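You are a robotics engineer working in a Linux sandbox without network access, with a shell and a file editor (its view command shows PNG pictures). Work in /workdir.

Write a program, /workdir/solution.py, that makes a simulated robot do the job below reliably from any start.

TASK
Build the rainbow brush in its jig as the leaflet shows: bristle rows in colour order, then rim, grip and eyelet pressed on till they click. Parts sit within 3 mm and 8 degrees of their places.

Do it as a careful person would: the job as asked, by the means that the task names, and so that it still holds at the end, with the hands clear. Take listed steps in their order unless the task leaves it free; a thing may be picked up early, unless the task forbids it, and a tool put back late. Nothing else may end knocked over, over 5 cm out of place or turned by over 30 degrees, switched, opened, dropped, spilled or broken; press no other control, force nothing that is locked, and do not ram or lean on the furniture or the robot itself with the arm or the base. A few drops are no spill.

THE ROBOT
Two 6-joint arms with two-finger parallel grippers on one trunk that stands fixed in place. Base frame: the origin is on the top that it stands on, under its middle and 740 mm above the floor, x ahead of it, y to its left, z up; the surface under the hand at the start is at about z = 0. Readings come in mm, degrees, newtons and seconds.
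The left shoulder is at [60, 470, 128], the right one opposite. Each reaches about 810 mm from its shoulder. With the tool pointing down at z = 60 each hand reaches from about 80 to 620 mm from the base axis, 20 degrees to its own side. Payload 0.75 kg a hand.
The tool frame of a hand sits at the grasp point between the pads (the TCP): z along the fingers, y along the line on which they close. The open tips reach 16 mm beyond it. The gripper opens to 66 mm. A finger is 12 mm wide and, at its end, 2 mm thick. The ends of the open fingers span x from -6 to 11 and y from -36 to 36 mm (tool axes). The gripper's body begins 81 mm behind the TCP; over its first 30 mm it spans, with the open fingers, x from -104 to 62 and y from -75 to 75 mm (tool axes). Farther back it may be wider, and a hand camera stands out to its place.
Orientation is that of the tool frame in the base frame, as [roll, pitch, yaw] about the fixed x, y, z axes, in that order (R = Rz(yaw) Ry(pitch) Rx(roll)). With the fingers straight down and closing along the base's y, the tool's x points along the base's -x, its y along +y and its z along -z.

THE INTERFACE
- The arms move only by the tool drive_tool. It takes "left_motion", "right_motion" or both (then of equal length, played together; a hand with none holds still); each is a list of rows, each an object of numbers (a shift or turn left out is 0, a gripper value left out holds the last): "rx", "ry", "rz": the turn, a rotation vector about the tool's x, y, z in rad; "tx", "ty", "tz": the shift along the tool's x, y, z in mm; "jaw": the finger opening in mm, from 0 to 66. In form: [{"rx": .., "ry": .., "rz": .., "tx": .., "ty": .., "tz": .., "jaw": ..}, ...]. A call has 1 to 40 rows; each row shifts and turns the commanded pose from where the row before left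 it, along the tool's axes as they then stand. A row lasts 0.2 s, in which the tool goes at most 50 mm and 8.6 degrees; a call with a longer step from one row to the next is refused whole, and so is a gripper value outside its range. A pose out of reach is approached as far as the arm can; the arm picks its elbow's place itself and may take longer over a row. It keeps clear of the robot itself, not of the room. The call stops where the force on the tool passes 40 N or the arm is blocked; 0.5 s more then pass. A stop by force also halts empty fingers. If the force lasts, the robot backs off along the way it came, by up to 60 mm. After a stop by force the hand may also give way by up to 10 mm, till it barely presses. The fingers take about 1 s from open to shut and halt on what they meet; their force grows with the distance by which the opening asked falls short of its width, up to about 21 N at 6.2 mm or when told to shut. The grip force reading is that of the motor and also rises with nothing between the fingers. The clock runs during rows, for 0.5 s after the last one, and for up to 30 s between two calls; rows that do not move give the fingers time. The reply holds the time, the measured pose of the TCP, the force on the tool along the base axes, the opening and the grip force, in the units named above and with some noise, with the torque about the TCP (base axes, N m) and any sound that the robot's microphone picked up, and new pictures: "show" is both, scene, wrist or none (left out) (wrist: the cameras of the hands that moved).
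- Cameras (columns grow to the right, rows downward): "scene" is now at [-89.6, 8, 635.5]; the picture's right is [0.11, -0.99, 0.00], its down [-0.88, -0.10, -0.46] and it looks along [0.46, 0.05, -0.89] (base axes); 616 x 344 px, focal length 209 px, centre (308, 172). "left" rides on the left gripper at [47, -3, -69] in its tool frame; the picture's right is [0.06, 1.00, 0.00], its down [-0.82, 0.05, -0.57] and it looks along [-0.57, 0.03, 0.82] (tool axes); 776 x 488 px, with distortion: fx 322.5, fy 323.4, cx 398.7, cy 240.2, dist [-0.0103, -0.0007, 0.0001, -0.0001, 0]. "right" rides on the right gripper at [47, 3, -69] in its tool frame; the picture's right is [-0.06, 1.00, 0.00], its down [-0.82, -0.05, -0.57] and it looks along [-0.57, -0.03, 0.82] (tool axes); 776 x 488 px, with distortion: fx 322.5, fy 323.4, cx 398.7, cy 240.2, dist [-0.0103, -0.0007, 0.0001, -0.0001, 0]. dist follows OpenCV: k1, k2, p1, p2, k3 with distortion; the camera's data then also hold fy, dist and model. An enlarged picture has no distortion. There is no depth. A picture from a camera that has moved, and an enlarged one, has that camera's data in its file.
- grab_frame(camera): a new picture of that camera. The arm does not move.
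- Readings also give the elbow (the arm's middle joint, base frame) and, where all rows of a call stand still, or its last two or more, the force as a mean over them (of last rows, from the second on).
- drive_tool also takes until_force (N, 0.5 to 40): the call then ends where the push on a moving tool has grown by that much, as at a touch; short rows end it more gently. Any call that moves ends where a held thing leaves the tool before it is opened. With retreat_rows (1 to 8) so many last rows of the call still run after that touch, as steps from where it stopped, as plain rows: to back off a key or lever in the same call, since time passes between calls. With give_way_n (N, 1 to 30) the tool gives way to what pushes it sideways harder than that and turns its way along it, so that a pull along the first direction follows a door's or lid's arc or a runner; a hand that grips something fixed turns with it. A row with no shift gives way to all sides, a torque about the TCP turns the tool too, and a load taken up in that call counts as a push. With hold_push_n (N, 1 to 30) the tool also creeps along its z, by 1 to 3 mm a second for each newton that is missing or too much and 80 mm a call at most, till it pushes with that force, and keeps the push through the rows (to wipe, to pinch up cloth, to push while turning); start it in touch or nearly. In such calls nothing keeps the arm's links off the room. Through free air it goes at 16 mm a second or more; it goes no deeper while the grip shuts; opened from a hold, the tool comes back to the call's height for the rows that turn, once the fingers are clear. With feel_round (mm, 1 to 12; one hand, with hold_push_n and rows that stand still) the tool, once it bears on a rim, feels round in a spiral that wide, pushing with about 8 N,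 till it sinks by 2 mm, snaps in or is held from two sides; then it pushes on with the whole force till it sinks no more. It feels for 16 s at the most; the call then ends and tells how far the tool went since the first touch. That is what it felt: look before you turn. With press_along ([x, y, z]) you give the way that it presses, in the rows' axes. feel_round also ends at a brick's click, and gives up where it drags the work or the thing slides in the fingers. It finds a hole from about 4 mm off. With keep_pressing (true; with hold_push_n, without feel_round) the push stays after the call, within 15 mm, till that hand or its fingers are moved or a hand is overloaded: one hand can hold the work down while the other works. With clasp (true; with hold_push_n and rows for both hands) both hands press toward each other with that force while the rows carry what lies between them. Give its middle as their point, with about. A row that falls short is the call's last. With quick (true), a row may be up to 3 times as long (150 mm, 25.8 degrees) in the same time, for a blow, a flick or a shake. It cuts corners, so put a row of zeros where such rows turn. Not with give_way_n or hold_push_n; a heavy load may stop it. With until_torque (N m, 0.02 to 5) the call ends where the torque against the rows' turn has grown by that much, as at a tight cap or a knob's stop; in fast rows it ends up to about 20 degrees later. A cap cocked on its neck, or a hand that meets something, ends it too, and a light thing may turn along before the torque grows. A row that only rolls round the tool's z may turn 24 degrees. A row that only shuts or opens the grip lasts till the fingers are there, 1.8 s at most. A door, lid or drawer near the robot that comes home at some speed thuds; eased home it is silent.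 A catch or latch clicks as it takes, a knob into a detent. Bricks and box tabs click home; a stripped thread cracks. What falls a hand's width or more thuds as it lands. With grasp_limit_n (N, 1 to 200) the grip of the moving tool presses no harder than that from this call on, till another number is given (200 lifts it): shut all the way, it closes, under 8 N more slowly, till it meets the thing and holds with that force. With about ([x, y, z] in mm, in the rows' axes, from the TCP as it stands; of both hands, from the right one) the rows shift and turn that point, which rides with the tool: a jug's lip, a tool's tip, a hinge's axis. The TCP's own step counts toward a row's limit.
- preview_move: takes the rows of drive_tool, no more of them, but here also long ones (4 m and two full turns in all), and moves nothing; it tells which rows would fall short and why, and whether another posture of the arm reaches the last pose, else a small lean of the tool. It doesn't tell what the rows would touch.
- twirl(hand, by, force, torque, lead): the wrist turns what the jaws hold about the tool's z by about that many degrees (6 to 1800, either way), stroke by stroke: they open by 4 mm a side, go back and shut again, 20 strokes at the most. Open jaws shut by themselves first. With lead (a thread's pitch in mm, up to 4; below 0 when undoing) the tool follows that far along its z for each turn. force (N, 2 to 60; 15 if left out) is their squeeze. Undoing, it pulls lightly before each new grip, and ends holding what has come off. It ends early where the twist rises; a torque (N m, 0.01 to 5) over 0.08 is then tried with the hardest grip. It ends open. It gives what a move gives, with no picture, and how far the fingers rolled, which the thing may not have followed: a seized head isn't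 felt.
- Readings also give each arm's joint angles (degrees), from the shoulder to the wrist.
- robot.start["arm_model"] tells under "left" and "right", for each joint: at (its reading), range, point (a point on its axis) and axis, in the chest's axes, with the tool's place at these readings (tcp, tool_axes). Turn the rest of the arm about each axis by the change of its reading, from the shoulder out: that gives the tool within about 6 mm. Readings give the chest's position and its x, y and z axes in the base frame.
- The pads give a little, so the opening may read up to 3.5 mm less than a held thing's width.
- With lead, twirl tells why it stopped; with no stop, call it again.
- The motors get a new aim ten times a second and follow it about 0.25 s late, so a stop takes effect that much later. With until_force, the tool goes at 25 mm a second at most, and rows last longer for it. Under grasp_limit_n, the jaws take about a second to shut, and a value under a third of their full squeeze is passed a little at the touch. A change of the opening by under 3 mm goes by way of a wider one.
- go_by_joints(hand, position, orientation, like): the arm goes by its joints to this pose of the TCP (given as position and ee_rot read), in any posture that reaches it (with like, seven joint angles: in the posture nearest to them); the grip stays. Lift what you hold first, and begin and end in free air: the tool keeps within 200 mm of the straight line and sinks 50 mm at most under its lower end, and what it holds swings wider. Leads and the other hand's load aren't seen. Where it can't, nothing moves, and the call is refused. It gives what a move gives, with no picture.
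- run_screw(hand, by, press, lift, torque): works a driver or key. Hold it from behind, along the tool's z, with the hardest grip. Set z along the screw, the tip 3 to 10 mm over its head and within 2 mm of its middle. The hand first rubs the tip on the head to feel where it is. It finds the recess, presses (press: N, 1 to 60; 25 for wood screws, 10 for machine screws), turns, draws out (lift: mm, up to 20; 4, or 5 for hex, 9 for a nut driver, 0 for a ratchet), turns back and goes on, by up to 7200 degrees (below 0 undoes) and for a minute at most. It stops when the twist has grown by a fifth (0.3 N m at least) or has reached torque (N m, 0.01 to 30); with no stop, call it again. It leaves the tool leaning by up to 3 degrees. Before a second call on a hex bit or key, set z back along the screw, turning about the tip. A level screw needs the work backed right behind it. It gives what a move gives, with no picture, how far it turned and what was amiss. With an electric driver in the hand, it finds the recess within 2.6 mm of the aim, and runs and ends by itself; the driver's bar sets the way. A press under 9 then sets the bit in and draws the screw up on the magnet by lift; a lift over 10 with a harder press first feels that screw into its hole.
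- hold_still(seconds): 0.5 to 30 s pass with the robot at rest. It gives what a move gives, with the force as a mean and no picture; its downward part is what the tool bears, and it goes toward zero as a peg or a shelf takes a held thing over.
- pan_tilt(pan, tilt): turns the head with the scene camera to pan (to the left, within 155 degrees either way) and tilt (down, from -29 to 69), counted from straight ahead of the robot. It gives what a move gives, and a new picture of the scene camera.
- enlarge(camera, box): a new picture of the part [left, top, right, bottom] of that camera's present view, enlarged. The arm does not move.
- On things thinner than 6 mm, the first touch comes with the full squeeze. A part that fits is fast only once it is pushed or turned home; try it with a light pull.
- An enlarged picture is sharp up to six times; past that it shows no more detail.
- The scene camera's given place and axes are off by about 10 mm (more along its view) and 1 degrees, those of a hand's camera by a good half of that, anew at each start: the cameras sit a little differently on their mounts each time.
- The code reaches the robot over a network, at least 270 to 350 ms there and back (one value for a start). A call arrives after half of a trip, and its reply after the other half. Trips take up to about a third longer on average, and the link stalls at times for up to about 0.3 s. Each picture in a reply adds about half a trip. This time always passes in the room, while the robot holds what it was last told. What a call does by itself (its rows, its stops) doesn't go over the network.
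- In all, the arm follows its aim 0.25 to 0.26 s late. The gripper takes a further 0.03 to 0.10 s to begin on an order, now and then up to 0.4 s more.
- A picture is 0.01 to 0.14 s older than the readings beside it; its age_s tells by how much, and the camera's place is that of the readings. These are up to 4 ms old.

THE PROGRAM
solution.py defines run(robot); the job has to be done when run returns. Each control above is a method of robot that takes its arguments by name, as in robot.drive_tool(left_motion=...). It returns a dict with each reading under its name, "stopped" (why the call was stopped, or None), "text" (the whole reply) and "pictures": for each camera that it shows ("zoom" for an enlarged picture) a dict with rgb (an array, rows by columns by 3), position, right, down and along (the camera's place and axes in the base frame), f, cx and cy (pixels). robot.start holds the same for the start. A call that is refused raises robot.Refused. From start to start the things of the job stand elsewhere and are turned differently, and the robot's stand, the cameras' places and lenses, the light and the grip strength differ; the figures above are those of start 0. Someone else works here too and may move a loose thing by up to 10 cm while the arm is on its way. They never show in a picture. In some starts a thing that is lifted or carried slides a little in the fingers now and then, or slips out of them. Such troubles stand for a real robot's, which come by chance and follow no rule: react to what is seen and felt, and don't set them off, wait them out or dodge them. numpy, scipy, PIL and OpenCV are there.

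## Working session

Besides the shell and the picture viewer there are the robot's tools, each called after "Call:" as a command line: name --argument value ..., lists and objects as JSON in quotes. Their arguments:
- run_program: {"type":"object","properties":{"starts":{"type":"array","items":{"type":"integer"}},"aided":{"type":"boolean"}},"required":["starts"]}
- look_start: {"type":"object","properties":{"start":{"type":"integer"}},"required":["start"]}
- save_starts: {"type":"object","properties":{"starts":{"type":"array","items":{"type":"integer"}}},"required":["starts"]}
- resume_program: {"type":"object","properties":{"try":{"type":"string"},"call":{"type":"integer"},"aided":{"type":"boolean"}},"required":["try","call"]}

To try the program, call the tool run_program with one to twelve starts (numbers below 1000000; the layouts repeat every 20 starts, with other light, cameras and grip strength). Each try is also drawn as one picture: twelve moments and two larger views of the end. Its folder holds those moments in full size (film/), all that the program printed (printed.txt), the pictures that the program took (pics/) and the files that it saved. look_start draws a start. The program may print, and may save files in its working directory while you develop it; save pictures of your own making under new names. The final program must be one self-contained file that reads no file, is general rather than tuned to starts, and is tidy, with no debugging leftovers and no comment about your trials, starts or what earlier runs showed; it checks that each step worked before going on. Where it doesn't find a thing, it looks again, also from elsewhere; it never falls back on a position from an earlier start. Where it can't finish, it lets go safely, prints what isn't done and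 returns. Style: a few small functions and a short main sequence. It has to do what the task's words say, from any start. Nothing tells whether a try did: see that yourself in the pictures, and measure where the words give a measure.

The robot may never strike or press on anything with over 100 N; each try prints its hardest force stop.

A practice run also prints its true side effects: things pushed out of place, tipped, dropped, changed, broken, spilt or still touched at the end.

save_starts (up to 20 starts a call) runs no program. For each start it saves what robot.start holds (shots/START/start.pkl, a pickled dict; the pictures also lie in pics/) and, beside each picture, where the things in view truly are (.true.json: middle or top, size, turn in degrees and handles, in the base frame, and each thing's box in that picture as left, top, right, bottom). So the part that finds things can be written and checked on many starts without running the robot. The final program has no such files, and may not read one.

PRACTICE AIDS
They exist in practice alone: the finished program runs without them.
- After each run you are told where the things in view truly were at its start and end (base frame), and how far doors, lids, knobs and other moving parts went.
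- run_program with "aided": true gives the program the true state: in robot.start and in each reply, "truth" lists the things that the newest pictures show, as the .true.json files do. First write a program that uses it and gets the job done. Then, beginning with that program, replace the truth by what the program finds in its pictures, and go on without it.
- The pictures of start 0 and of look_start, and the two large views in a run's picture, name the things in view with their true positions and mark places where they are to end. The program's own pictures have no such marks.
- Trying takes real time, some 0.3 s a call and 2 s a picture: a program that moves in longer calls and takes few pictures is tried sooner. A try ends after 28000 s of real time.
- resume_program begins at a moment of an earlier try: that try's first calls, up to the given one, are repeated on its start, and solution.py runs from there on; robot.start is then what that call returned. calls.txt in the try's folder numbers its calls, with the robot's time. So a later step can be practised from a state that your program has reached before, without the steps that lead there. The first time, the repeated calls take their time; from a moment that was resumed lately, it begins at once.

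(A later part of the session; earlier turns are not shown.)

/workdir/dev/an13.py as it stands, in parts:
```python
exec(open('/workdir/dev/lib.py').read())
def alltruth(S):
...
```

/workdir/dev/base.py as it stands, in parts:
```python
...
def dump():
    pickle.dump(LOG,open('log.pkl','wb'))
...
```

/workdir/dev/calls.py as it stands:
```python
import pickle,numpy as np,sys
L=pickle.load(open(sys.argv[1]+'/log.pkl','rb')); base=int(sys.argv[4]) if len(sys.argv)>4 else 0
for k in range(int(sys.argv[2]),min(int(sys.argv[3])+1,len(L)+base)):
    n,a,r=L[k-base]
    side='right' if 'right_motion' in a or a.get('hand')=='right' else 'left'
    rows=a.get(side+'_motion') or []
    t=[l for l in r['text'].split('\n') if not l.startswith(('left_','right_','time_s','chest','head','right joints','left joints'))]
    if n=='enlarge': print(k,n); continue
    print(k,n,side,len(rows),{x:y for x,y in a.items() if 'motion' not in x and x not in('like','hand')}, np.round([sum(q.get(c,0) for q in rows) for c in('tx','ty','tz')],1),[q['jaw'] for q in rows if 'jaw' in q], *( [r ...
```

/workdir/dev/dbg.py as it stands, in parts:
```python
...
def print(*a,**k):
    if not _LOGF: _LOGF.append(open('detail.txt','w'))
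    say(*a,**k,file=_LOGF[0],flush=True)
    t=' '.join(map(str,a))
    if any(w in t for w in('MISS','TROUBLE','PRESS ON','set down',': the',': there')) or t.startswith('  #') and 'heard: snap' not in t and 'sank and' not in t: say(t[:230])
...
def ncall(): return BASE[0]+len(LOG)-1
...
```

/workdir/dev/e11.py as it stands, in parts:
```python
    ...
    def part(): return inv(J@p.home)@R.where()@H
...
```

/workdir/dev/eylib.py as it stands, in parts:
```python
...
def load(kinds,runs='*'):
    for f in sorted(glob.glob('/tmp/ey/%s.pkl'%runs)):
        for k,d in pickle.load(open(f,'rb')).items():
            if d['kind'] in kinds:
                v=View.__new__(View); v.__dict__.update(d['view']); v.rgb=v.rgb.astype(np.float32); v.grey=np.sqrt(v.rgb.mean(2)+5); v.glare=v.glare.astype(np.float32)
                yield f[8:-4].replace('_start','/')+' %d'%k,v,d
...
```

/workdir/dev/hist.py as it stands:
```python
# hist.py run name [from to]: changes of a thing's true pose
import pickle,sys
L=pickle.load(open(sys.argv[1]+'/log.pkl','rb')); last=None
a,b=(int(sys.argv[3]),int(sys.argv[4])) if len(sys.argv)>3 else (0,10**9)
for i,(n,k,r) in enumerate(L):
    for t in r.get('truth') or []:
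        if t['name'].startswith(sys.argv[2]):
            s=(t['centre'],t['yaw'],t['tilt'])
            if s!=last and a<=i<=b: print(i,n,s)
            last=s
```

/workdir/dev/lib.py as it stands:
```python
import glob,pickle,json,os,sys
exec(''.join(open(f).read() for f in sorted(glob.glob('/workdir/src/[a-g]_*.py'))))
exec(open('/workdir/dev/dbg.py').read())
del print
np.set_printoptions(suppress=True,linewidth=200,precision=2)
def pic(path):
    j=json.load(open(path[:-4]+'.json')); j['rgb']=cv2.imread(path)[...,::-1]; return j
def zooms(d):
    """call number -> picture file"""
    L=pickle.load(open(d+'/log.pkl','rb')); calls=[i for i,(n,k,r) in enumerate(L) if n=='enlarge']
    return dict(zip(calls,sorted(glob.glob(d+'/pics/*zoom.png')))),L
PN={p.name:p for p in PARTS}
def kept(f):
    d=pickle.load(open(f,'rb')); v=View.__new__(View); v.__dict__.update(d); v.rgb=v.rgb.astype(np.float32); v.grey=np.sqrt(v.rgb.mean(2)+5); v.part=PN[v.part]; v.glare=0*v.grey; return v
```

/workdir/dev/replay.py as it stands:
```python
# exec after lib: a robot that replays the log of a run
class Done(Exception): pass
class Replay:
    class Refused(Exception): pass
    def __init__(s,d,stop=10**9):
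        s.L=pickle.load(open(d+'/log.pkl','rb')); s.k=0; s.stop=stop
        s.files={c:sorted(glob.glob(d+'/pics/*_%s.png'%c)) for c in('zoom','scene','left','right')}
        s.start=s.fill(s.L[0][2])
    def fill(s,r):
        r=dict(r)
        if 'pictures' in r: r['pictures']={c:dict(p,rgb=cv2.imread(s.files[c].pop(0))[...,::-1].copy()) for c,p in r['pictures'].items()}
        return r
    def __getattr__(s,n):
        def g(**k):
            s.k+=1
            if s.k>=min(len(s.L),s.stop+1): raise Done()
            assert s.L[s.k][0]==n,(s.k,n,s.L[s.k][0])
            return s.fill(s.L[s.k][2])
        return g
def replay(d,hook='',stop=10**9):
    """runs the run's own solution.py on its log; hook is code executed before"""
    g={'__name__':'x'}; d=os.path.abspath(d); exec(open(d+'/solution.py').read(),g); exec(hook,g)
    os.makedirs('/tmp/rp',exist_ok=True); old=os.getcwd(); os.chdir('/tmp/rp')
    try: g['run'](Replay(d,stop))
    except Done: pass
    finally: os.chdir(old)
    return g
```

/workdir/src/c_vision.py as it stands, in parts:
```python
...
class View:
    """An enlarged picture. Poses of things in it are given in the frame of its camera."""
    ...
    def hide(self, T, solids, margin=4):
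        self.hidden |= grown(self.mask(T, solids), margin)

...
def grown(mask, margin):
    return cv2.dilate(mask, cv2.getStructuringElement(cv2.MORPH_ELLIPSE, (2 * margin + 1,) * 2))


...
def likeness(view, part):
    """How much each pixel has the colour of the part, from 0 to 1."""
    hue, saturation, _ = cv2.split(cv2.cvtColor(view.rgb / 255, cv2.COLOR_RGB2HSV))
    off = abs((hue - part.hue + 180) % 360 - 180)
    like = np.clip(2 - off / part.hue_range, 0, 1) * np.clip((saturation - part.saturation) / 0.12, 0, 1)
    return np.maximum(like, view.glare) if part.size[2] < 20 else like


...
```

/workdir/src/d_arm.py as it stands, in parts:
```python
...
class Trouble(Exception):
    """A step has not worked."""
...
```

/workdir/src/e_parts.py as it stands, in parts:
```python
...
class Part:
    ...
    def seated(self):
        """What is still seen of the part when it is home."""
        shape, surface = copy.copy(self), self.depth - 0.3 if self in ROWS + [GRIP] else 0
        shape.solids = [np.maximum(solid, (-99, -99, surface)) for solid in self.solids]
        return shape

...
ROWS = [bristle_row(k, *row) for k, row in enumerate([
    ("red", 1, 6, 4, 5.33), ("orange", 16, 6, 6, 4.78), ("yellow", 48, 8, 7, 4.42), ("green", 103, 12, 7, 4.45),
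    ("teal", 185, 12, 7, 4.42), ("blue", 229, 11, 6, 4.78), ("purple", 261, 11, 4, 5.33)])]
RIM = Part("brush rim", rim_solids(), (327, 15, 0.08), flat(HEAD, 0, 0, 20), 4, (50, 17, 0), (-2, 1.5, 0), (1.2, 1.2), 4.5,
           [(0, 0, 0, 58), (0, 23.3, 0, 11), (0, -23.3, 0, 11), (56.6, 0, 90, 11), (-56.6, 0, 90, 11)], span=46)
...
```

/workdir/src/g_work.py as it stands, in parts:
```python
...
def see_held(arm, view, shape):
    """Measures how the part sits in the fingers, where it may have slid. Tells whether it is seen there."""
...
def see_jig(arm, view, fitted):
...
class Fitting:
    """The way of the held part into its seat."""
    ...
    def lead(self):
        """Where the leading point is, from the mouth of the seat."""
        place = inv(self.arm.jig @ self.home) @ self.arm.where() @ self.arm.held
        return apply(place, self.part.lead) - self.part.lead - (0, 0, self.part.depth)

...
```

View /workdir/v/a.jpg

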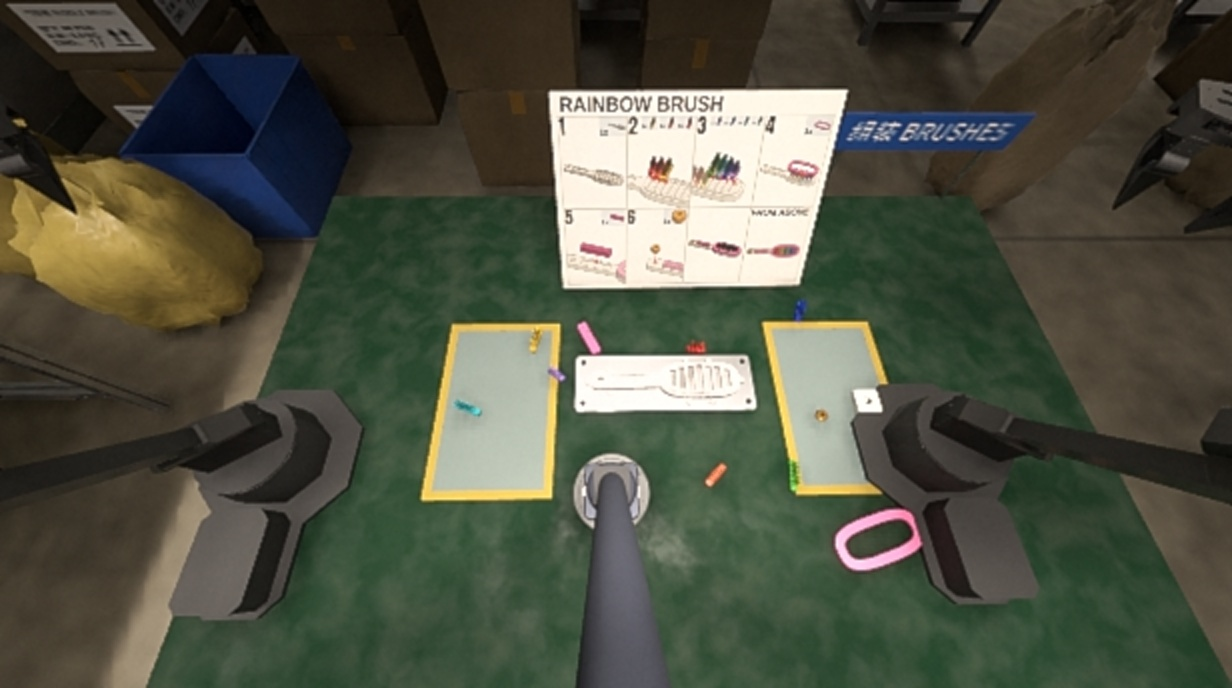

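```bash
cd /workdir && cat > dev/held.py <<'E'
import sys,re,glob
for d in sorted(glob.glob('runs/%s*'%sys.argv[1])):
    out=[];part=None;first=False
    for l in open(d+'/detail.txt'):
        if l.startswith('=='): part=l.split()[1 if 'row' in l else 2]
        if 'shut' in l: first=True; c=l.split()[1]
        if 'hover' in l and first:
            v=[float(x) for x in re.findall(r'-?\d+\.\d*',l.split('held')[1])]; first=False
            out.append('%s@%s(%.0f,%.0f,%.0f°)'%(part[:3],c,v[0],v[2],v[4]))
    print(d[-3:],' '.join(out))
E
python3 dev/held.py 041; for s in 107 115; do python3 dev/hist.py runs/041_start$s "brush rim" | head -12; done
```

```text
103 red@99(1,-15,-8°) ora@131(-1,-14,-0°) yel@165(3,-14,-9°) gre@199(2,-19,-7°) tea@233(2,-14,-7°) blu@267(3,-15,-8°) pur@334(1,-13,-9°) rim@372(-2,-4,-8°) gri@407(1,-7,-9°) eye@440(1,-8,-7°)
106 red@111(1,-14,-8°) ora@145(2,-12,-16°) yel@215(2,-14,-7°) gre@249(0,-14,-7°) tea@285(2,-14,-8°) blu@317(1,-13,-8°) pur@381(1,-14,-8°) rim@417(2,-7,-5°) rim@622(-0,-4,-8°) rim@684(-0,-4,-8°)
107 red@101(1,-14,-8°) ora@133(2,-15,-8°) yel@173(1,-14,-8°) gre@206(3,-14,-8°) tea@270(0,-14,-7°) blu@306(2,-15,-8°) pur@340(3,-14,-9°) rim@414(-1,-4,-7°) gri@452(1,-9,-7°) eye@486(0,-8,-9°)
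108 red@52(1,-14,-8°) ora@88(2,-14,-9°) yel@171(2,-14,-7°) gre@203(2,-14,-8°) tea@271(4,-17,-9°) blu@332(2,-16,-8°) pur@398(1,-12,-9°) rim@467(-1,-2,-8°) gri@497(1,-6,-16°) eye@561(1,-12,3°)
110 red@105(2,-15,-6°) ora@168(0,-15,-8°) yel@229(1,-19,-8°) gre@274(4,-19,-8°) tea@310(3,-14,-7°) blu@351(2,-16,-10°) pur@420(0,-14,-8°) rim@456(-1,-4,-8°) gri@493(1,-3,-8°) eye@531(2,-7,-7°)
111 red@55(2,-15,-8°) ora@89(2,-14,-8°) yel@250(2,-15,-7°) gre@284(1,-14,-8°) tea@418(2,-15,-7°) blu@452(5,-13,-24°) pur@488(2,-12,-8°) rim@539(4,-2,-31°)
112 red@98(2,-14,-8°) ora@132(2,-15,-8°) yel@200(2,-14,-8°) gre@234(2,-14,-8°) tea@300(2,-13,-8°) blu@336(2,-14,-8°) pur@370(4,-15,-17°) rim@419(-0,-4,-3°) gri@458(0,-6,-7°) eye@507(0,-7,3°)
113 red@52(6,-13,-24°) ora@84(1,-14,-8°) yel@322(2,-15,-8°) gre@356(2,-16,-8°) tea@401(1,-18,-0°) blu@485(-0,-14,-7°) pur@682(-1,-15,0°) rim@767(1,-4,-9°) gri@803(-0,-6,-0°) eye@845(-3,-7,3°)
114 red@96(2,-15,-8°) ora@130(6,-21,-9°) yel@192(2,-13,-8°) gre@414(4,-14,-16°) tea@481(1,-12,-9°) blu@524(4,-15,-8°) pur@590(2,-13,-9°) rim@628(1,-3,-8°) gri@659(2,-6,-16°) eye@727(3,-11,3°)
115 red@164(2,-16,-8°) ora@200(0,-12,-8°) yel@234(2,-15,-7°) gre@272(2,-16,-8°) tea@308(2,-15,-7°) blu@340(2,-17,-9°) pur@404(1,-15,-9°)
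116 red@104(1,-14,-8°) ora@136(2,-14,-7°) yel@200(3,-15,-7°) gre@234(1,-15,-7°) tea@270(-0,-12,-5°) blu@302(1,-13,-7°) pur@334(2,-13,-8°) rim@372(-0,-4,-8°) gri@405(0,-6,-8°) eye@439(-2,-8,3°)
117 red@126(0,-14,-7°) ora@160(2,-14,-7°) yel@223(1,-16,-8°) gre@288(3,-14,-7°) tea@353(1,-12,-6°) blu@400(2,-14,-8°) pur@468(4,-14,-9°) rim@502(2,-4,-16°) gri@533(1,-6,-8°) eye@568(-1,-6,0°)
0 start ([128.0, -218.0, 5.0], 100.0, 0)
377 drive_tool ([233.0, -91.0, 5.0], 93.0, 0)
414 drive_tool ([234.0, -91.0, 5.0], 93.0, 0)
417 drive_tool ([323.0, -93.0, 56.0], 91.0, 3)
419 drive_tool ([321.0, -93.0, 37.0], 91.0, 3)
420 enlarge ([321.0, -94.0, 36.0], 91.0, 3)
421 drive_tool ([321.0, -93.0, 28.0], 90.0, 2)
422 drive_tool ([318.0, -89.0, 27.0], 90.0, 2)
423 drive_tool ([319.0, -90.0, 25.0], 90.0, 0)
461 drive_tool ([319.0, -91.0, 25.0], 90.0, 0)
0 start ([272.0, -479.0, 5.0], 168.0, 0)
442 drive_tool ([273.0, -478.0, 5.0], 168.0, 0)
445 drive_tool ([418.0, -179.0, 18.0], -123.0, 23)
```

```bash
cd /workdir && grep -l . runs/*/detail.txt | wc -l; grep -H -E "not in the fingers|left the|leaves|slipped|lost|thud" runs/*/detail.txt runs/*/printed.txt | cut -c1-200 | sort -u | head -40; for r in 030 031 032 033 034 035 036 037; do ls -d runs/$r* 2>/dev/null | wc -l; done
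```

```text
44
runs/037_start103/detail.txt:hanging eyelet: the hanging eyelet is not in the fingers as it should be
runs/037_start103/printed.txt:hanging eyelet: the hanging eyelet is not in the fingers as it should be
runs/037_start109/detail.txt:hanging eyelet: the hanging eyelet is not in the fingers as it should be
runs/037_start109/printed.txt:    raise Trouble("the %s is not in the fingers as it should be" % shape.name)
runs/037_start109/printed.txt:<run_path>.Trouble: the hanging eyelet is not in the fingers as it should be
runs/037_start109/printed.txt:hanging eyelet: the hanging eyelet is not in the fingers as it should be
runs/038_start107/detail.txt:  #139 stopped in row 7 (right hand): the held thing left the tool; the commanded pose is now the measured one ['stopped in row 7 (right hand): the held thing left the too
runs/038_start107/printed.txt:  #139 stopped in row 7 (right hand): the held thing left the tool; the commanded pose is now the measured one ['stopped in row 7 (right hand): the held thing left the to
runs/038_start107/printed.txt:the right arm was stopped in row 7 (right hand): the held thing left the tool; the commanded pose is now the measured one
runs/039_start102/printed.txt:the hanging eyelet is not in the fingers as it should be
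runs/041_start107/detail.txt:  #377 stopped in row 15 (right hand): the held thing left the tool; the commanded pose is now the measured one ['stopped in row 15 (right hand): the held thing left the t
runs/041_start107/detail.txt:brush rim: the right arm was stopped in row 15 (right hand): the held thing left the tool; the commanded pose is now the measured one
runs/041_start107/printed.txt:  #377 stopped in row 15 (right hand): the held thing left the tool; the commanded pose is now the measured one ['stopped in row 15 (right hand): the held thing left the 
runs/041_start107/printed.txt:brush rim: the right arm was stopped in row 15 (right hand): the held thing left the tool; the commanded pose is now the measured one
runs/041_start115/detail.txt:  #445 stopped in row 22 (right hand): the held thing left the tool; the commanded pose is now the measured one ['stopped in row 22 (right hand): the held thing left the t
runs/041_start115/detail.txt:brush rim: the right arm was stopped in row 22 (right hand): the held thing left the tool; the commanded pose is now the measured one
runs/041_start115/printed.txt:  #445 stopped in row 22 (right hand): the held thing left the tool; the commanded pose is now the measured one ['stopped in row 22 (right hand): the held thing left the 
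runs/041_start115/printed.txt:brush rim: the right arm was stopped in row 22 (right hand): the held thing left the tool; the commanded pose is now the measured one
1
1
1
1
6
2
2
8
```

```bash
cd /workdir && cat > dev/slide.py <<'E'
# per start: parts whose true place relative to the hand changed between shutting and the first look over the jig
import sys,re,glob
rows={}
for d in sorted(glob.glob('runs/0*')):
    try: txt=open(d+'/detail.txt').read().split('\n')
    except: continue
    part=None;first=False;out=[];n=0
    for l in txt:
        if l.startswith('=='): part=l.split()[1 if 'row' in l else 2]
        if 'shut' in l and 'width' in l: first=True
        if 'hover' in l and 'held' in l and first and part:
            v=[float(x) for x in re.findall(r'-?\d+\.\d*',l.split('held')[1])]; first=False; n+=1
            nom={'rim':-4.5,'grip':-7,'eyelet':-7.5}.get(part,-14.3)
            if abs(v[2]-nom)>2.4: out.append('%s %.0f'%(part[:3],v[2]-nom))
    if n>2: rows.setdefault(d.split('start')[1],[]).append('%s(%d): %s'%(d[5:8],n,','.join(out)))
for s,v in sorted(rows.items()): print(s,' | '.join(v))
E
python3 dev/slide.py
```

```text
100 037(12): eye -2,eye -4
101 036(10): eye -4
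102 037(11): eye -3
103 037(10): eye -4 | 041(10): gre -5
104 036(10): red -2,ora 3,eye -6
105 037(11): pur 3,eye -4
106 041(10): 
107 037(11): eye 2 | 041(10): 
108 041(10): tea -3,pur 2,eye -4
109 037(14): yel -3,rim 3,eye -3
110 041(10): yel -5,gre -5,gri 4
111 037(7): gre 2 | 041(8): 
112 041(10): 
113 041(10): tea -3
114 041(10): ora -6,eye -3
115 041(7): blu -3
116 041(10): 
117 041(10): tea 2
```

```bash
cd /workdir && for s in 113 117 114 111; do echo "=== $s $(python3 dev/hist.py runs/041_start$s 'brush body' | head -1)"; grep -E "^==|set down|TROUBLE|: the|  find" runs/041_start$s/detail.txt | grep -v CKPT | sed 's/  */ /g; s/\[ /[/g' | cut -c1-110 | awk '/^==/{printf "\n%s:", $2; next} /find/{printf " F%s(%s %s)", $2, $5,$6; next} /set down/{printf " S(%s %s %s)", $4,$5,$9; next} /TROUBLE/{printf " T"; next}'; echo; done
```

```text
=== 113 0 start ([170.0, -86.0, 16.0], -90.0, 0)

red: F38([238.1 20.9)
orange: F72([94.3 -151.7)
yellow: F106('91 0.04']) F136([209.2 92.6) S([160. 140. -120.]) F160([144.3 139.1) S([120. 140. -120.]) F183([103.1 138.9) S([80. 160. -60.]) F208([66.1 158.5) S([200. 160. -90.]) F231([183.5 158.3) S([160. 140. -120.]) F254([143.6 137.2) S([120. 140. -120.]) F277([104.1 138.3) S([80. -80. 120.]) F309([57.6 -74.8)
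green: F342([345.5 -339.2)
teal: F382([39.3 95.3)
blue: F425([-4. -77.6) S([60. -140. 30.]) F473([38.9 -132.6)
purple: F514([252.6 346.6) S([160. 140. -120.]) F537([144.1 138.2) S([120. 140. -120.]) F562([101.8 138.5) S([80. 160. -60.]) F589([65.8 157.7) S([200. 160. -90.]) F612([186.4 155.5) S([160. 140. -120.]) F635([144. 138.2) S([80. -80. 120.]) F665([58. -73.8)
brush: F704([138.7 -314.8) S([20. -180. 0.]) F751([5.1 -172.6)
handle: F786([82.2 0.2)
hanging: F827([5.1 -326.)
=== 117 0 start ([170.0, -86.0, 16.0], -90.0, 0)

red: F39([412.9 221.) S([180. 140. -90.]) F66([188.1 146.) S([260. -20. 0.]) F114([262.9 -14.7)
orange: F148([131.4 -258.6)
yellow: F182([301.8 62.8) S([20. -140. -90.]) F211([19.3 -134.2)
green: F245([329.8 -279.) S([80. -220. 0.]) F276([81.3 -213.)
teal: F313([215.1 190.4) S([260. -20. 0.]) F341([262.5 -15.5)
blue: F388([318.6 -348.4)
purple: F426([147.4 244.9) S([260. -20. 0.]) F454([261.8 -14.6)
brush: F488([268.8 -123.6)
handle: F521([85.4 -130.)
hanging: F554([-27.9 -184.1)
=== 114 16 drive_tool ([320.0, 14.0, 16.0], -90.0, 0)

red: F38([327.1 171.5) S([160. 80. 180.]) F84([177.2 62.2)
orange: F116([217.6 78.1)
yellow: F153([282.1 413.7) S([160. 80. 180.]) F180([176.4 63.9)
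green: F225([182.4 -369.5) T F259([182.7 -369.6) T F293([182.6 -369.5) T F327([182.6 -369.5) T F361([182.6 -369.4) T F395([182.4 -369.5)
teal: F438([123.8 269.) S([220. 80. 180.]) F469([237.5 63.3)
blue: F510([409.5 -128.2)
purple: F549([286.3 284.8) S([220. 80. 180.]) F576([236.2 61.7)
brush: F614([122.4 -196.5)
handle: F649([219.5 -34.3)
hanging: F682([416. -72.) S([200. 60. 0.]) F711([231.3 45.4)
=== 111 0 start ([170.0, -86.0, 16.0], -90.0, 0)

red: F43([237.9 -139.8)
orange: F77([35.3 -149.3)
yellow: F139([263.1 124.1) S([140. 160. -120.]) F164([183.7 148.5) S([100. 160. -120.]) F187([141.8 148.6) S([60. 160. -120.]) F210([102.8 148.7) S([260. -20. 0.]) F238([295.6 -33.6)
green: F272([34.7 -260.3)
teal: F309([147.3 218.7) S([120. 160. -120.]) F332([163. 147.5) S([80. 160. -120.]) F355([122.4 148.6) S([40. 160. -60.]) F378([84.5 148.3) S([260. -20. 0.]) F406([295.4 -31.1)
blue: F440([309.6 -326.1)
purple: F474([193.2 87.6)
brush: F516([-50.9 -360.6) T T T T T T T T T
```

```bash
cd /workdir && python3 dev/calls.py runs/041_start113 140 215 | grep -v -E "enlarge" | cut -c1-190 | head -48
```

```text
141 drive_tool left 1 {} [0. 0. 0.] [42.519999999999996] [213.0, 90.3, 50.8] [68.6, 17.6, 0.0, 101.5, -1.2, 61.0, -130.5] [0.0, 0.4, 1.3] 
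142 drive_tool left 5 {} [-5.   1.5 17.5] [] [211.6, 91.3, 34.4] [68.7, 18.8, 0.0, 103.1, -1.2, 58.1, -130.5] [0.4, -0.8, 1.3] 
143 drive_tool left 4 {} [1.2 0.2 4.2] [] [212.0, 91.1, 29.4] [68.7, 19.2, 0.0, 103.7, -1.3, 56.8, -129.8] [0.6, -0.2, 0.9] 
144 drive_tool left 1 {} [0. 0. 0.] [0.0] [211.7, 91.2, 29.2] [68.7, 19.2, 0.0, 103.7, -1.2, 56.8, -129.8] [0.7, -0.3, 1.6] 
145 drive_tool left 3 {} [0 0 0] [] [211.7, 91.3, 29.1] [68.7, 19.2, 0.0, 103.7, -1.2, 56.8, -129.8] [-0.5, -0.3, 4.2] 
146 drive_tool left 4 {} [  5.9   3.6 -28.1] [] [211.5, 91.5, 46.0] [68.7, 17.4, 0.0, 102.8, -1.2, 59.3, -129.8] [-0.2, -0.5, -2.4] 
147 preview_move left 1 {} [-81.9 -25.1  19.6] [] left hand would fall short: row 1 (row 1: joint 6 at its end (1 is at the shoulder); short by 43.0 mm and 53.0 degrees; another posture of t
148 preview_move left 28 {} [ 16.4 -24.7  24.6] [] every row is in reach
149 drive_tool left 40 {} [ 11.9 -26.8 -31.7] [] [155.2, 130.0, 81.6] [74.9, 5.2, 0.0, 112.6, -1.1, 61.8, 102.1] [1.2, -4.8, -1.4] 
150 drive_tool left 12 {} [-0.5 10.4 50.6] [] [148.2, 137.0, 37.7] [75.7, 8.5, 0.0, 118.0, -1.1, 53.5, 134.0] [-0.5, -0.6, 1.9] 
152 drive_tool left 5 {} [ 1.8  1.2 11.2] [] [148.4, 137.1, 29.1] [75.9, 9.4, 0.0, 118.8, -1.6, 51.5, 134.9] [-0.3, 4.6, 12.8] 
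153 drive_tool left 3 {} [-0.1 -4.2 -8.1] [] [148.2, 137.4, 29.2] [75.9, 9.4, 0.0, 118.8, -1.4, 51.7, 134.7] [-1.7, 0.9, -0.6] 
154 drive_tool left 1 {} [0. 0. 0.] [41.8] [148.5, 137.0, 29.3] [75.9, 9.4, 0.0, 118.7, -1.5, 51.6, 134.7] [-0.3, -0.5, -0.5] 
155 drive_tool left 5 {} [  2.6  -4.2 -37.2] [] [148.2, 136.7, 60.9] [75.9, 5.8, 0.0, 116.5, -1.4, 57.3, 134.6] [-1.3, -0.3, -2.7] 
156 go_by_joints left 0 {'position': [149.13651677132955, 132.96804159791205, 67.86800314484611], 'orientation': [-177.8847646713436, -0.28428487535170066, -121.89751238805208]} [0 0 0] [] [
157 preview_move left 1 {} [-26.9  39.2 -40. ] [] every row is in reach
158 preview_move left 27 {} [ 14.   34.4 -39. ] [] every row is in reach
159 drive_tool left 29 {} [ 14.   34.4 -39. ] [66.0] [130.8, 177.9, 99.7] [77.1, -5.5, 0.0, 121.8, -1.2, 63.4, 0.1] [0.9, -0.4, 0.4] 
161 preview_move left 1 {} [-48.    8.6  77. ] [] every row is in reach
162 preview_move left 19 {} [-44.9  24.6  77. ] [] every row is in reach
163 drive_tool left 16 {} [-38.9  17.6  53.2] [] [148.7, 135.9, 52.3] [75.7, 6.9, 0.0, 116.8, -1.3, 56.1, -45.5] [-1.3, -1.0, 1.3] 
165 drive_tool left 1 {} [0. 0. 0.] [42.519999999999996] [148.7, 136.3, 51.9] [75.7, 7.0, 0.0, 116.9, -1.3, 56.1, -45.5] [-1.2, -1.1, 2.5] 
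166 drive_tool left 5 {} [-2.6 -3.  17.7] [] [148.1, 135.9, 34.0] [75.8, 9.1, 0.0, 118.0, -1.3, 52.9, -45.8] [0.2, -0.4, 2.0] 
167 drive_tool left 4 {} [-1.4  0.2  3.8] [] [147.4, 135.3, 29.5] [75.9, 9.5, 0.0, 118.5, -1.1, 51.7, -45.8] [1.3, -0.7, 1.1] 
168 drive_tool left 1 {} [0. 0. 0.] [0.0] [147.2, 135.7, 29.0] [75.9, 9.6, 0.0, 118.5, -1.1, 51.7, -46.0] [-1.1, 1.1, 0.7] 
169 drive_tool left 3 {} [0 0 0] [] [147.1, 135.7, 29.0] [75.9, 9.6, 0.0, 118.5, -1.1, 51.7, -46.0] [-0.3, 1.4, 3.3] 
170 drive_tool left 4 {} [ -2.2   7.  -26.1] [] [147.0, 134.2, 45.9] [75.9, 7.7, 0.0, 117.2, -1.0, 54.6, -46.1] [-0.2, -0.5, -3.3] 
171 preview_move left 1 {} [-16.6 -42.   27.3] [] left hand would fall short: row 1 (row 1: joint 6 at its end (1 is at the shoulder); short by 11.0 mm and 45.0 degrees; another posture of t
172 preview_move left 22 {} [ 26.2 -25.5  23.2] [] every row is in reach
173 drive_tool left 40 {} [ 20.5 -17.4  17.5] [] [108.0, 136.1, 39.5] [82.3, 7.2, 0.0, 119.4, -1.0, 53.4, 140.7] [1.2, -0.6, 2.0] 
175 drive_tool left 5 {} [ 0.8  1.3 11.4] [] [106.5, 137.0, 28.7] [82.8, 8.3, 0.0, 120.4, -1.6, 51.3, 141.6] [0.9, 1.5, 10.4] 
176 drive_tool left 3 {} [ 1.4 -2.6 -7.4] [] [106.4, 137.0, 28.8] [82.8, 8.2, 0.0, 120.5, -1.6, 51.2, 141.7] [0.0, -0.6, 0.2] 
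177 drive_tool left 1 {} [0. 0. 0.] [41.8] [106.2, 137.2, 28.9] [82.8, 8.2, 0.0, 120.5, -1.5, 51.3, 141.7] [-0.1, 0.2, 0.0] 
178 drive_tool left 5 {} [  2.9  -3.4 -37.2] [] [106.4, 137.1, 60.4] [82.8, 4.5, 0.0, 118.2, -1.5, 57.0, 141.6] [0.5, -0.3, -3.3] 
179 go_by_joints left 0 {'position': [106.87672058249576, 133.30711392479478, 67.05865501963373], 'orientation': [-178.11709659359215, -0.26467459783311825, -121.89703682865061]} [0 0 0] [] 
180 preview_move left 1 {} [-31.6  34.4 -40.3] [] every row is in reach
181 preview_move left 28 {} [ 10.1  34.4 -39.5] [] every row is in reach
182 drive_tool left 30 {} [ 10.1  34.4 -39.5] [66.0] [94.9, 179.0, 99.8] [83.8, -6.9, 0.0, 123.4, -1.0, 63.1, 0.1] [0.0, -0.5, 0.5] 
184 preview_move left 1 {} [-48.5   8.   77.2] [] every row is in reach
185 preview_move left 18 {} [-47.1  21.2  77.2] [] every row is in reach
186 drive_tool left 15 {} [-40.4  14.8  53.4] [] [107.4, 137.0, 51.7] [82.4, 5.8, 0.0, 118.5, -1.1, 55.9, -38.6] [0.4, -0.3, 1.1] 
188 drive_tool left 3 {} [-2.1 -1.8  4.3] [] [106.8, 135.3, 46.7] [82.6, 6.5, 0.0, 118.7, -1.1, 55.0, -38.6] [0.5, -0.9, 2.3] 
190 drive_tool left 1 {} [0. 0. 0.] [42.519999999999996] [106.5, 135.4, 46.4] [82.6, 6.5, 0.0, 118.7, -1.1, 54.9, -38.6] [0.2, 0.5, 2.3] 
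191 drive_tool left 4 {} [ 0.3 -1.  13.4] [] [106.3, 135.9, 32.5] [82.6, 8.1, 0.0, 119.9, -1.1, 52.2, -38.6] [0.1, -0.8, 1.9] 
192 drive_tool left 4 {} [-2.9  1.6  1.6] [] [105.9, 134.4, 29.8] [82.7, 8.5, 0.0, 119.9, -1.1, 51.5, -38.6] [1.0, 1.2, 2.0] 
193 drive_tool left 1 {} [0. 0. 0.] [0.0] [105.1, 133.0, 29.8] [83.0, 8.5, 0.0, 119.9, -1.5, 51.2, -38.6] [0.3, 0.7, 2.3] 
194 drive_tool left 3 {} [0 0 0] [] [105.1, 133.0, 29.8] [83.0, 8.5, 0.0, 119.9, -1.5, 51.2, -38.6] [-0.5, 2.3, 1.8] 
195 drive_tool left 4 {} [ -4.    5.5 -24.7] [] [105.8, 131.3, 45.9] [83.1, 6.9, 0.0, 118.3, -1.5, 54.4, -38.6] [0.9, -0.6, -3.0] 
```

```bash
cd /workdir && python3 dev/calls.py runs/041_start114 225 246 | cut -c1-330;  python3 dev/calls.py runs/041_start114 395 416 | grep -v enlarge | cut -c1-230; python3 - <<'E'
import pickle
L=pickle.load(open('/workdir/runs/041_start114/log.pkl','rb'))
for i in range(225,246):
    t=L[i][2].get('text','')
    if 'out of reach' in t: print(i,L[i][0],t[:900])
E
```

```text
225 enlarge
226 preview_move right 1 {} [-351.1  181.3   63.6] [] every row is in reach
227 preview_move right 1 {} [-351.4  183.4   64. ] [] every row is in reach
228 preview_move right 1 {} [-350.7  178.9   63.7] [] every row is in reach
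229 preview_move right 1 {} [-350.4  176.2   64.2] [] every row is in reach
230 preview_move right 1 {} [-32.2   0.5  86.4] [] right hand would fall short: row 1 (row 1: the arm would meet the robot's body; short by 32.0 mm and 16.0 degrees; no clear posture reaches the last pose from here; it does with the tool turned by [-30.0, 3.0, 0.0] degrees about the base axes)
231 preview_move right 1 {} [-33.4   5.9  87.6] [] right hand would fall short: row 1 (row 1: the arm would meet the robot's body; short by 81.0 mm and 116.0 degrees; no clear posture reaches the last pose from here; it does with the tool turned by [1.0, 15.0, -2.0] degrees about the base axes)
232 preview_move right 1 {} [-32.7   4.5  87. ] [] right hand would fall short: row 1 (row 1: the arm would meet the robot's body; short by 21.0 mm and 11.0 degrees; no clear posture reaches the last pose from here; it does with the tool turned by [-15.0, 1.0, 0.0] degrees about the base axes)
233 preview_move right 1 {} [-32.7   4.5  87. ] [] right hand would fall short: row 1 (row 1: the arm would meet the robot's body; short by 81.0 mm and 116.0 degrees; no clear posture reaches the last pose from here; it does with the tool turned by [-15.0, 2.0, 0.0] degrees about the base axes)
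234 preview_move right 1 {} [-31.5  -2.2  86.2] [] right hand would fall short: row 1 (row 1: the arm would meet the robot's body; short by 38.0 mm and 20.0 degrees; no clear posture reaches the last pose from here; it does with the tool turned by [-19.0, 22.0, 6.0] degrees about the base axes)
235 preview_move right 1 {} [-41.8   9.5  85.5] [] right hand would fall short: row 1 (row 1: the arm would meet the robot's body; short by 81.0 mm and 113.0 degrees; another posture of the arm reaches the last pose)
236 preview_move right 33 {} [ 0.7 31.1 79.2] [] every row is in reach
237 drive_tool right 30 {} [-3.9 28.3 55.4] [] [172.5, -375.4, 93.6] [44.8, -30.2, 0.0, 145.0, -3.6, 72.8, 81.3] [-0.8, -1.8, -0.8] right hand out of reach, approached as far as the arm can: row 15 (row 15: the arm would meet the robot's body; short by 2.0 mm and 6.0 degrees)
238 drive_tool right 3 {} [0. 0. 0.] [] [172.7, -375.2, 93.8] [44.8, -30.2, 0.0, 145.0, -3.6, 72.8, 81.3] [-1.1, -2.4, -1.8] 
239 drive_tool right 1 {} [0. 0. 0.] [66.0] [172.8, -375.1, 93.9] [44.8, -30.2, 0.0, 145.0, -3.6, 72.8, 81.3] [-1.5, -1.1, -0.9] 
240 drive_tool right 5 {} [ -1.3  -1.8 -35.1] [] [174.7, -372.8, 127.3] [45.0, -33.2, 0.0, 139.9, -3.5, 80.0, 81.3] [0.0, 0.0, -2.4] 
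241 go_by_joints right 0 {'position': [176.46289711997892, -371.03838864578285, 129.99971259803337], 'orientation': [-173.39437936865718, 2.500724141046211, 144.5731751222703]} [0 0 0] [] [174.7, -372.7, 127.6] [45.0, -33.2, 0.0, 139.9, -3.5, 80.0, 81.3] [-0.3, -0.7, -1.0] 
242 preview_move right 1 {} [-174.3 -145.3 -169.1] [] every row is in reach
243 preview_move right 16 {} [-153.5 -138.5 -190.1] [] every row is in reach
244 drive_tool right 18 {} [-153.5 -138.5 -190.1] [] [237.5, -567.5, 316.3] [-30.0, -26.7, 0.0, 98.6, 1.3, 108.5, -0.8] [1.5, 0.6, -0.7] 
245 grab_frame left 0 {'camera': 'scene'} [0 0 0] [] taken
246 enlarge
396 preview_move right 1 {} [-350.9  181.7   63.7] [] every row is in reach
397 preview_move right 1 {} [-351.2  183.8   64. ] [] every row is in reach
398 preview_move right 1 {} [-350.5  179.3   63.8] [] every row is in reach
399 preview_move right 1 {} [-350.2  176.6   64.3] [] every row is in reach
400 preview_move right 1 {} [-32.2   0.6  86.8] [] right hand would fall short: row 1 (row 1: the arm would meet the robot's body; short by 32.0 mm and 16.0 degrees; no clear posture reaches the last pose from here; it does with t
401 preview_move right 1 {} [-33.4   6.   88. ] [] right hand would fall short: row 1 (row 1: the arm would meet the robot's body; short by 82.0 mm and 116.0 degrees; no clear posture reaches the last pose from here; it does with 
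402 preview_move right 1 {} [-32.7   3.9  87.3] [] right hand would fall short: row 1 (row 1: the arm would meet the robot's body; short by 22.0 mm and 11.0 degrees; no clear posture reaches the last pose from here; it does with t
403 preview_move right 1 {} [-32.7   3.9  87.3] [] right hand would fall short: row 1 (row 1: the arm would meet the robot's body; short by 82.0 mm and 117.0 degrees; no clear posture reaches the last pose from here; it does with 
404 preview_move right 1 {} [-31.5  -2.1  86.6] [] right hand would fall short: row 1 (row 1: the arm would meet the robot's body; short by 39.0 mm and 20.0 degrees; no clear posture reaches the last pose from here; it does with t
405 preview_move right 1 {} [-41.8   9.6  85.9] [] right hand would fall short: row 1 (row 1: the arm would meet the robot's body; short by 82.0 mm and 114.0 degrees; another posture of the arm reaches the last pose)
406 preview_move right 33 {} [ 2.4 30.5 79.2] [] right hand would fall short: row 15, 16, 17, 18, 19, 20, 21, 22, 23, 24, 26, 27, 28, 29 (row 15: the arm would meet the robot's body; short by 2.0 mm and 4.0 degrees; another postur
407 preview_move right 30 {} [-420.4 -166.3  128.5] [] every row is in reach
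408 drive_tool right 40 {} [-269.8   -4.5   25.4] [] [362.2, -209.8, 80.0] [45.0, 20.7, 0.0, 91.8, -8.6, 79.7, 142.6] [3.5, 3.4, -0.2] 
409 drive_tool right 17 {} [-154.7 -165.    79.6] [] [180.6, -361.2, 52.3] [51.1, -16.0, 0.0, 144.8, -8.0, 65.3, 150.8] [0.7, 0.4, 1.9] 
411 drive_tool right 1 {} [0. 0. 0.] [42.7] [180.9, -361.7, 51.8] [51.1, -16.0, 0.0, 145.0, -8.2, 65.2, 150.9] [1.2, 0.5, 1.3] 
412 drive_tool right 5 {} [ 2.6 -2.7 17.8] [] [177.8, -363.3, 34.9] [51.5, -13.7, 0.0, 147.2, -8.5, 60.7, 152.0] [1.5, -0.4, 2.1] 
413 drive_tool right 4 {} [1.2 2.2 3.3] [] [179.3, -361.8, 30.9] [51.3, -13.1, 0.0, 147.6, -8.6, 59.0, 152.4] [0.2, 0.5, 2.3] 
414 drive_tool right 1 {} [0. 0. 0.] [0.0] [179.6, -362.5, 30.8] [51.1, -13.1, 0.0, 147.6, -8.6, 59.0, 152.4] [0.1, 1.2, 1.7] 
415 preview_move right 1 {} [ 312.3  111.6 -140.1] [] right hand would fall short: row 1 (row 1: joint 6 at its end (1 is at the shoulder); short by 283.0 mm and 136.0 degrees; another posture of the arm reaches the last pose)
416 preview_move right 22 {} [-49.2 196.2 -38.6] [] every row is in reach
237 drive_tool time_s: 380.4
left_position: [226.1, 561.8, 315.9]
left_ee_rot: [-178.6, -2.7, -150.7]
left_force: [-0.2, 0.0, 1.2]
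left_wrist_torque: [0.02, -0.02, 0.07]
left_opening: 41.8
left_gripper_force: 0.1
left_joint angles: [-30.3, -27.5, 0.0, 99.3, 1.4, 111.0, -0.6]
left_elbow: [-13.8, 426.9, 422.0]
right_position: [172.5, -375.4, 93.6]
right_ee_rot: [-171.9, 2.2, 145.0]
right_force: [-0.8, -1.8, -0.8]
right_wrist_torque: [0.01, 0.0, 0.07]
right_opening: 65.8
right_gripper_force: 0.1
right_joint angles: [44.8, -30.2, 0.0, 145.0, -3.6, 72.8, 81.3]
right_elbow: [-11.0, -539.9, 417.0]
right hand out of reach, approached as far as the arm can: row 15 (row 15: the arm would meet the robot's body; short by 2.0 mm and 6.0 degrees)
right joints allow a turn about the tool's z of: [0.0, -130.0]
chest position: [-0.1, -0.2, 127.9]
chest axes: [[1.0, 0.0, 0.0], [0.0, 1.0, 0.0], [0.0, 0.0, 1.0]]
head pan,
```

```bash
cd /workdir && cp -r src old/src_ctx5 && cat > /tmp/t.py <<'E'
exec(open('/workdir/dev/lib.py').read()); exec(open('/workdir/dev/replay.py').read())
hook='''
save=lambda *a: None
say=lambda *a,**k: None
OUT=[]
_look=Fitting.look
def look(self,shape):
    view=self.arm.look()
    if not see_held(self.arm, view, shape): raise Trouble("x")
    view.hide(inv(self.arm.mount) @ self.arm.held, shape.solids)
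    h=view.hidden.copy()
    try: see_jig(self.arm, view, self.fitted)
    finally:
      if self.part in ROWS+[RIM] and self.fitted:
        OUT.append(dict(n=ncall(),part=self.part.name,rgb=np.clip(view.rgb,0,255).astype(np.uint8),f=view.f,centre=view.centre,camera=view.camera,hidden=h,jig=self.arm.jig,k=len(self.fitted),z=self.lead()[2]))
    return view
Fitting.look=look
'''
for s in sys.argv[1:]:
    g=replay('runs/041_start'+s,hook,{'111':549,'106':440,'115':440}.get(s,10**9))
    pickle.dump([o for o in g['OUT'] if o['z']>15 or o['part']=='brush rim'],open('/tmp/looks_%s.pkl'%s,'wb'))
E
(python3 /tmp/t.py 111 103 106 107 108 110 > /tmp/o1 2>&1 &) ; python3 /tmp/t.py 112 113 114 116 117 2>&1 | tail -3; sleep 20; cat /tmp/o1; ls -la /tmp/looks_*
```

```text
Traceback (most recent call last):
  File "/tmp/t.py", line 20, in <module>
    g=replay('runs/041_start'+s,hook,{'111':549,'106':440,'115':440}.get(s,10**9))
  File "<string>", line 24, in replay
  File "<string>", line 1449, in run
  File "<string>", line 1467, in main
  File "<string>", line 1388, in build
  File "<string>", line 1371, in install
  File "<string>", line 1340, in fetch
  File "<string>", line 932, in call
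  File "<string>", line 896, in calibrate
  File "<string>", line 637, in go
  File "<string>", line 630, in try_going
  File "<string>", line 613, in route
  File "<string>", line 603, in can_be_at
  File "<string>", line 598, in preview
  File "<string>", line 1408, in g
  File "<string>", line 17, in g
AssertionError: (93, 'preview_move', 'go_by_joints')
-rw-r--r-- 1 agent agent 12097662 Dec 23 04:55 /tmp/looks_103.pkl
-rw-r--r-- 1 agent agent 13609676 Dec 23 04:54 /tmp/looks_111.pkl
-rw-r--r-- 1 agent agent 13609833 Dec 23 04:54 /tmp/looks_112.pkl
-rw-r--r-- 1 agent agent 12097665 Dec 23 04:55 /tmp/looks_113.pkl
-rw-r--r-- 1 agent agent 15122003 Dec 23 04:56 /tmp/looks_114.pkl
-rw-r--r-- 1 agent agent 12097663 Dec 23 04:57 /tmp/looks_116.pkl
-rw-r--r-- 1 agent agent 13609834 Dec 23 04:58 /tmp/looks_117.pkl
```

```bash
cd /workdir && cat > /tmp/t2.py <<'E'
exec(open('/workdir/dev/lib.py').read())
def presence(view, jig, rows):
    T = inv(view.camera) @ jig; out={}
    taken = view.hidden.copy()
    for row in sorted(rows, key=lambda row: norm((T @ row.home)[:3, 3])):
        mask = view.mask(T @ row.home, row.seated().solids)
        own = (mask > taken)
        like = likeness(view,row)
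        out[row.name[:3]] = (like[own].mean() if own.sum()>0 else -1, own.sum())
        taken |= grown(mask,2)
    return out
for f in sorted(glob.glob('/tmp/looks_*')):
    for o in pickle.load(open(f,'rb')):
        v=View.__new__(View); v.__dict__.update(o); v.rgb=v.rgb.astype(np.float32); v.grey=v.rgb[...,0]; v.glare=0*v.grey
        r=presence(v,o['jig'],ROWS[:o['k']])
        if o['part']=='brush rim' or min([a for a,n in r.values() if n>200],default=1)<0.6:
            print(f[-7:-4],o['n'],o['part'][:6],'z%.0f'%o['z'],' '.join('%s %.2f/%d'%(k,*x) for k,x in r.items()))
E
python3 /tmp/t2.py
```

```text
103 237 teal b z25 gre 0.97/4063 yel 0.83/74 ora 0.77/246 red 0.59/441
103 271 blue b z25 tea 0.93/2623 gre 0.46/220 yel 0.67/207 ora 0.75/1027 red 0.48/500
103 338 purple z28 blu 0.91/3697 tea 0.81/284 gre 0.48/508 yel 0.48/510 ora 0.74/838 red 0.41/363
103 376 brush  z26 pur 0.92/8315 blu 0.72/8921 tea 0.84/8221 gre 0.74/6077 yel 0.78/4087 ora 0.84/2445 red 0.73/1319
103 378 brush  z5 pur 0.84/12704 blu 0.64/13250 tea 0.77/10012 gre 0.56/6290 yel 0.65/4394 ora 0.74/2921 red 0.83/715
111 422 teal b z22 gre 0.94/2372 yel 0.41/97 ora 0.51/126 red 0.56/491
111 492 purple z24 blu 0.91/2136 tea 0.83/496 gre 0.47/157 yel 0.53/657 ora 0.77/679 red 0.56/316
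111 544 brush  z39 pur 0.39/435 blu 0.71/9398 tea 0.73/7739 gre 0.55/5029 yel 0.61/3416 ora 0.70/2208 red 0.69/1004
111 546 brush  z15 pur 0.61/954 blu 0.39/9534 tea 0.46/8794 gre 0.40/5847 yel 0.48/3390 ora 0.52/2122 red 0.58/510
111 548 brush  z10 pur 0.71/5235 blu 0.46/12348 tea 0.47/8285 gre 0.41/4892 yel 0.41/2779 ora 0.54/1985 red 0.59/439
112 304 teal b z24 gre 0.96/3310 yel 0.64/98 ora 0.63/265 red 0.55/578
112 340 blue b z23 tea 0.92/1964 gre 0.42/292 yel 0.66/495 ora 0.78/1142 red 0.57/512
112 374 purple z25 blu 0.90/4304 tea 0.88/587 gre 0.69/599 yel 0.76/212 ora 0.70/321 red 0.40/314
112 385 purple z16 blu 0.95/2440 tea 0.74/528 gre 0.48/708 yel 0.49/1265 ora 0.67/1286 red 0.33/427
112 423 brush  z25 pur 0.86/2947 blu 0.73/9582 tea 0.84/9117 gre 0.71/6725 yel 0.79/4620 ora 0.77/2606 red 0.68/1444
112 425 brush  z1 pur 0.76/7479 blu 0.63/12697 tea 0.67/10527 gre 0.38/7121 yel 0.37/4741 ora 0.42/2958 red 0.40/1496
113 360 green  z23 yel 0.95/1327 ora 0.72/100 red 0.50/311
113 405 teal b z26 gre 0.91/1093 yel 0.84/162 ora 0.74/1102 red 0.60/813
113 489 blue b z24 tea 0.91/2130 gre 0.63/127 yel 0.70/318 ora 0.69/908 red 0.38/434
113 686 purple z25 blu 0.87/1283 tea 0.82/161 gre 0.46/984 yel 0.53/1209 ora 0.73/1046 red 0.41/460
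113 771 brush  z25 pur 0.89/6608 blu 0.73/7809 tea 0.80/7212 gre 0.62/5333 yel 0.67/3732 ora 0.67/2130 red 0.65/1151
113 773 brush  z4 pur 0.72/10468 blu 0.59/10785 tea 0.60/8247 gre 0.27/5380 yel 0.25/3626 ora 0.47/2469 red 0.74/555
114 632 brush  z25 pur 0.95/7982 blu 0.83/9125 tea 0.90/8174 gre 0.77/5931 yel 0.80/4018 ora 0.88/2397 red 0.76/1320
114 634 brush  z7 pur 0.83/10740 blu 0.72/11588 tea 0.72/9013 gre 0.47/6066 yel 0.51/4115 ora 0.70/2834 red 0.66/860
114 636 brush  z3 pur 0.76/12654 blu 0.67/13203 tea 0.69/9530 gre 0.41/5913 yel 0.47/4194 ora 0.70/2787 red 0.72/514
116 274 teal b z24 gre 0.93/3033 yel 0.38/19 ora 0.92/63 red 0.49/246
116 306 blue b z25 tea 0.93/2823 gre 0.72/53 yel 0.30/144 ora 0.71/358 red 0.42/337
116 338 purple z27 blu 0.85/2848 tea 0.71/251 gre 0.43/108 yel 0.55/157 ora 0.64/640 red 0.44/281
116 376 brush  z24 pur 0.83/3482 blu 0.73/6298 tea 0.79/5320 gre 0.63/3931 yel 0.56/2771 ora 0.68/1790 red 0.54/972
116 378 brush  z4 pur 0.81/7572 blu 0.59/7562 tea 0.65/5634 gre 0.39/3601 yel 0.39/2752 ora 0.66/1983 red 0.87/243
117 357 teal b z23 gre 0.94/2862 yel 0.63/70 ora 0.59/113 red 0.59/335
117 405 blue b z25 tea 0.93/2516 gre 0.86/118 yel 0.69/221 ora 0.76/728 red 0.52/381
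117 472 purple z23 blu 0.90/2049 tea 0.80/526 gre 0.44/236 yel 0.62/666 ora 0.76/688 red 0.54/317
117 506 brush  z25 pur 0.88/6466 blu 0.82/8799 tea 0.81/6762 gre 0.63/4372 yel 0.75/3108 ora 0.77/1988 red 0.68/934
117 508 brush  z2 pur 0.83/12651 blu 0.72/10806 tea 0.66/6739 gre 0.48/4403 yel 0.64/3080 ora 0.59/1675 red 0.84/60
```

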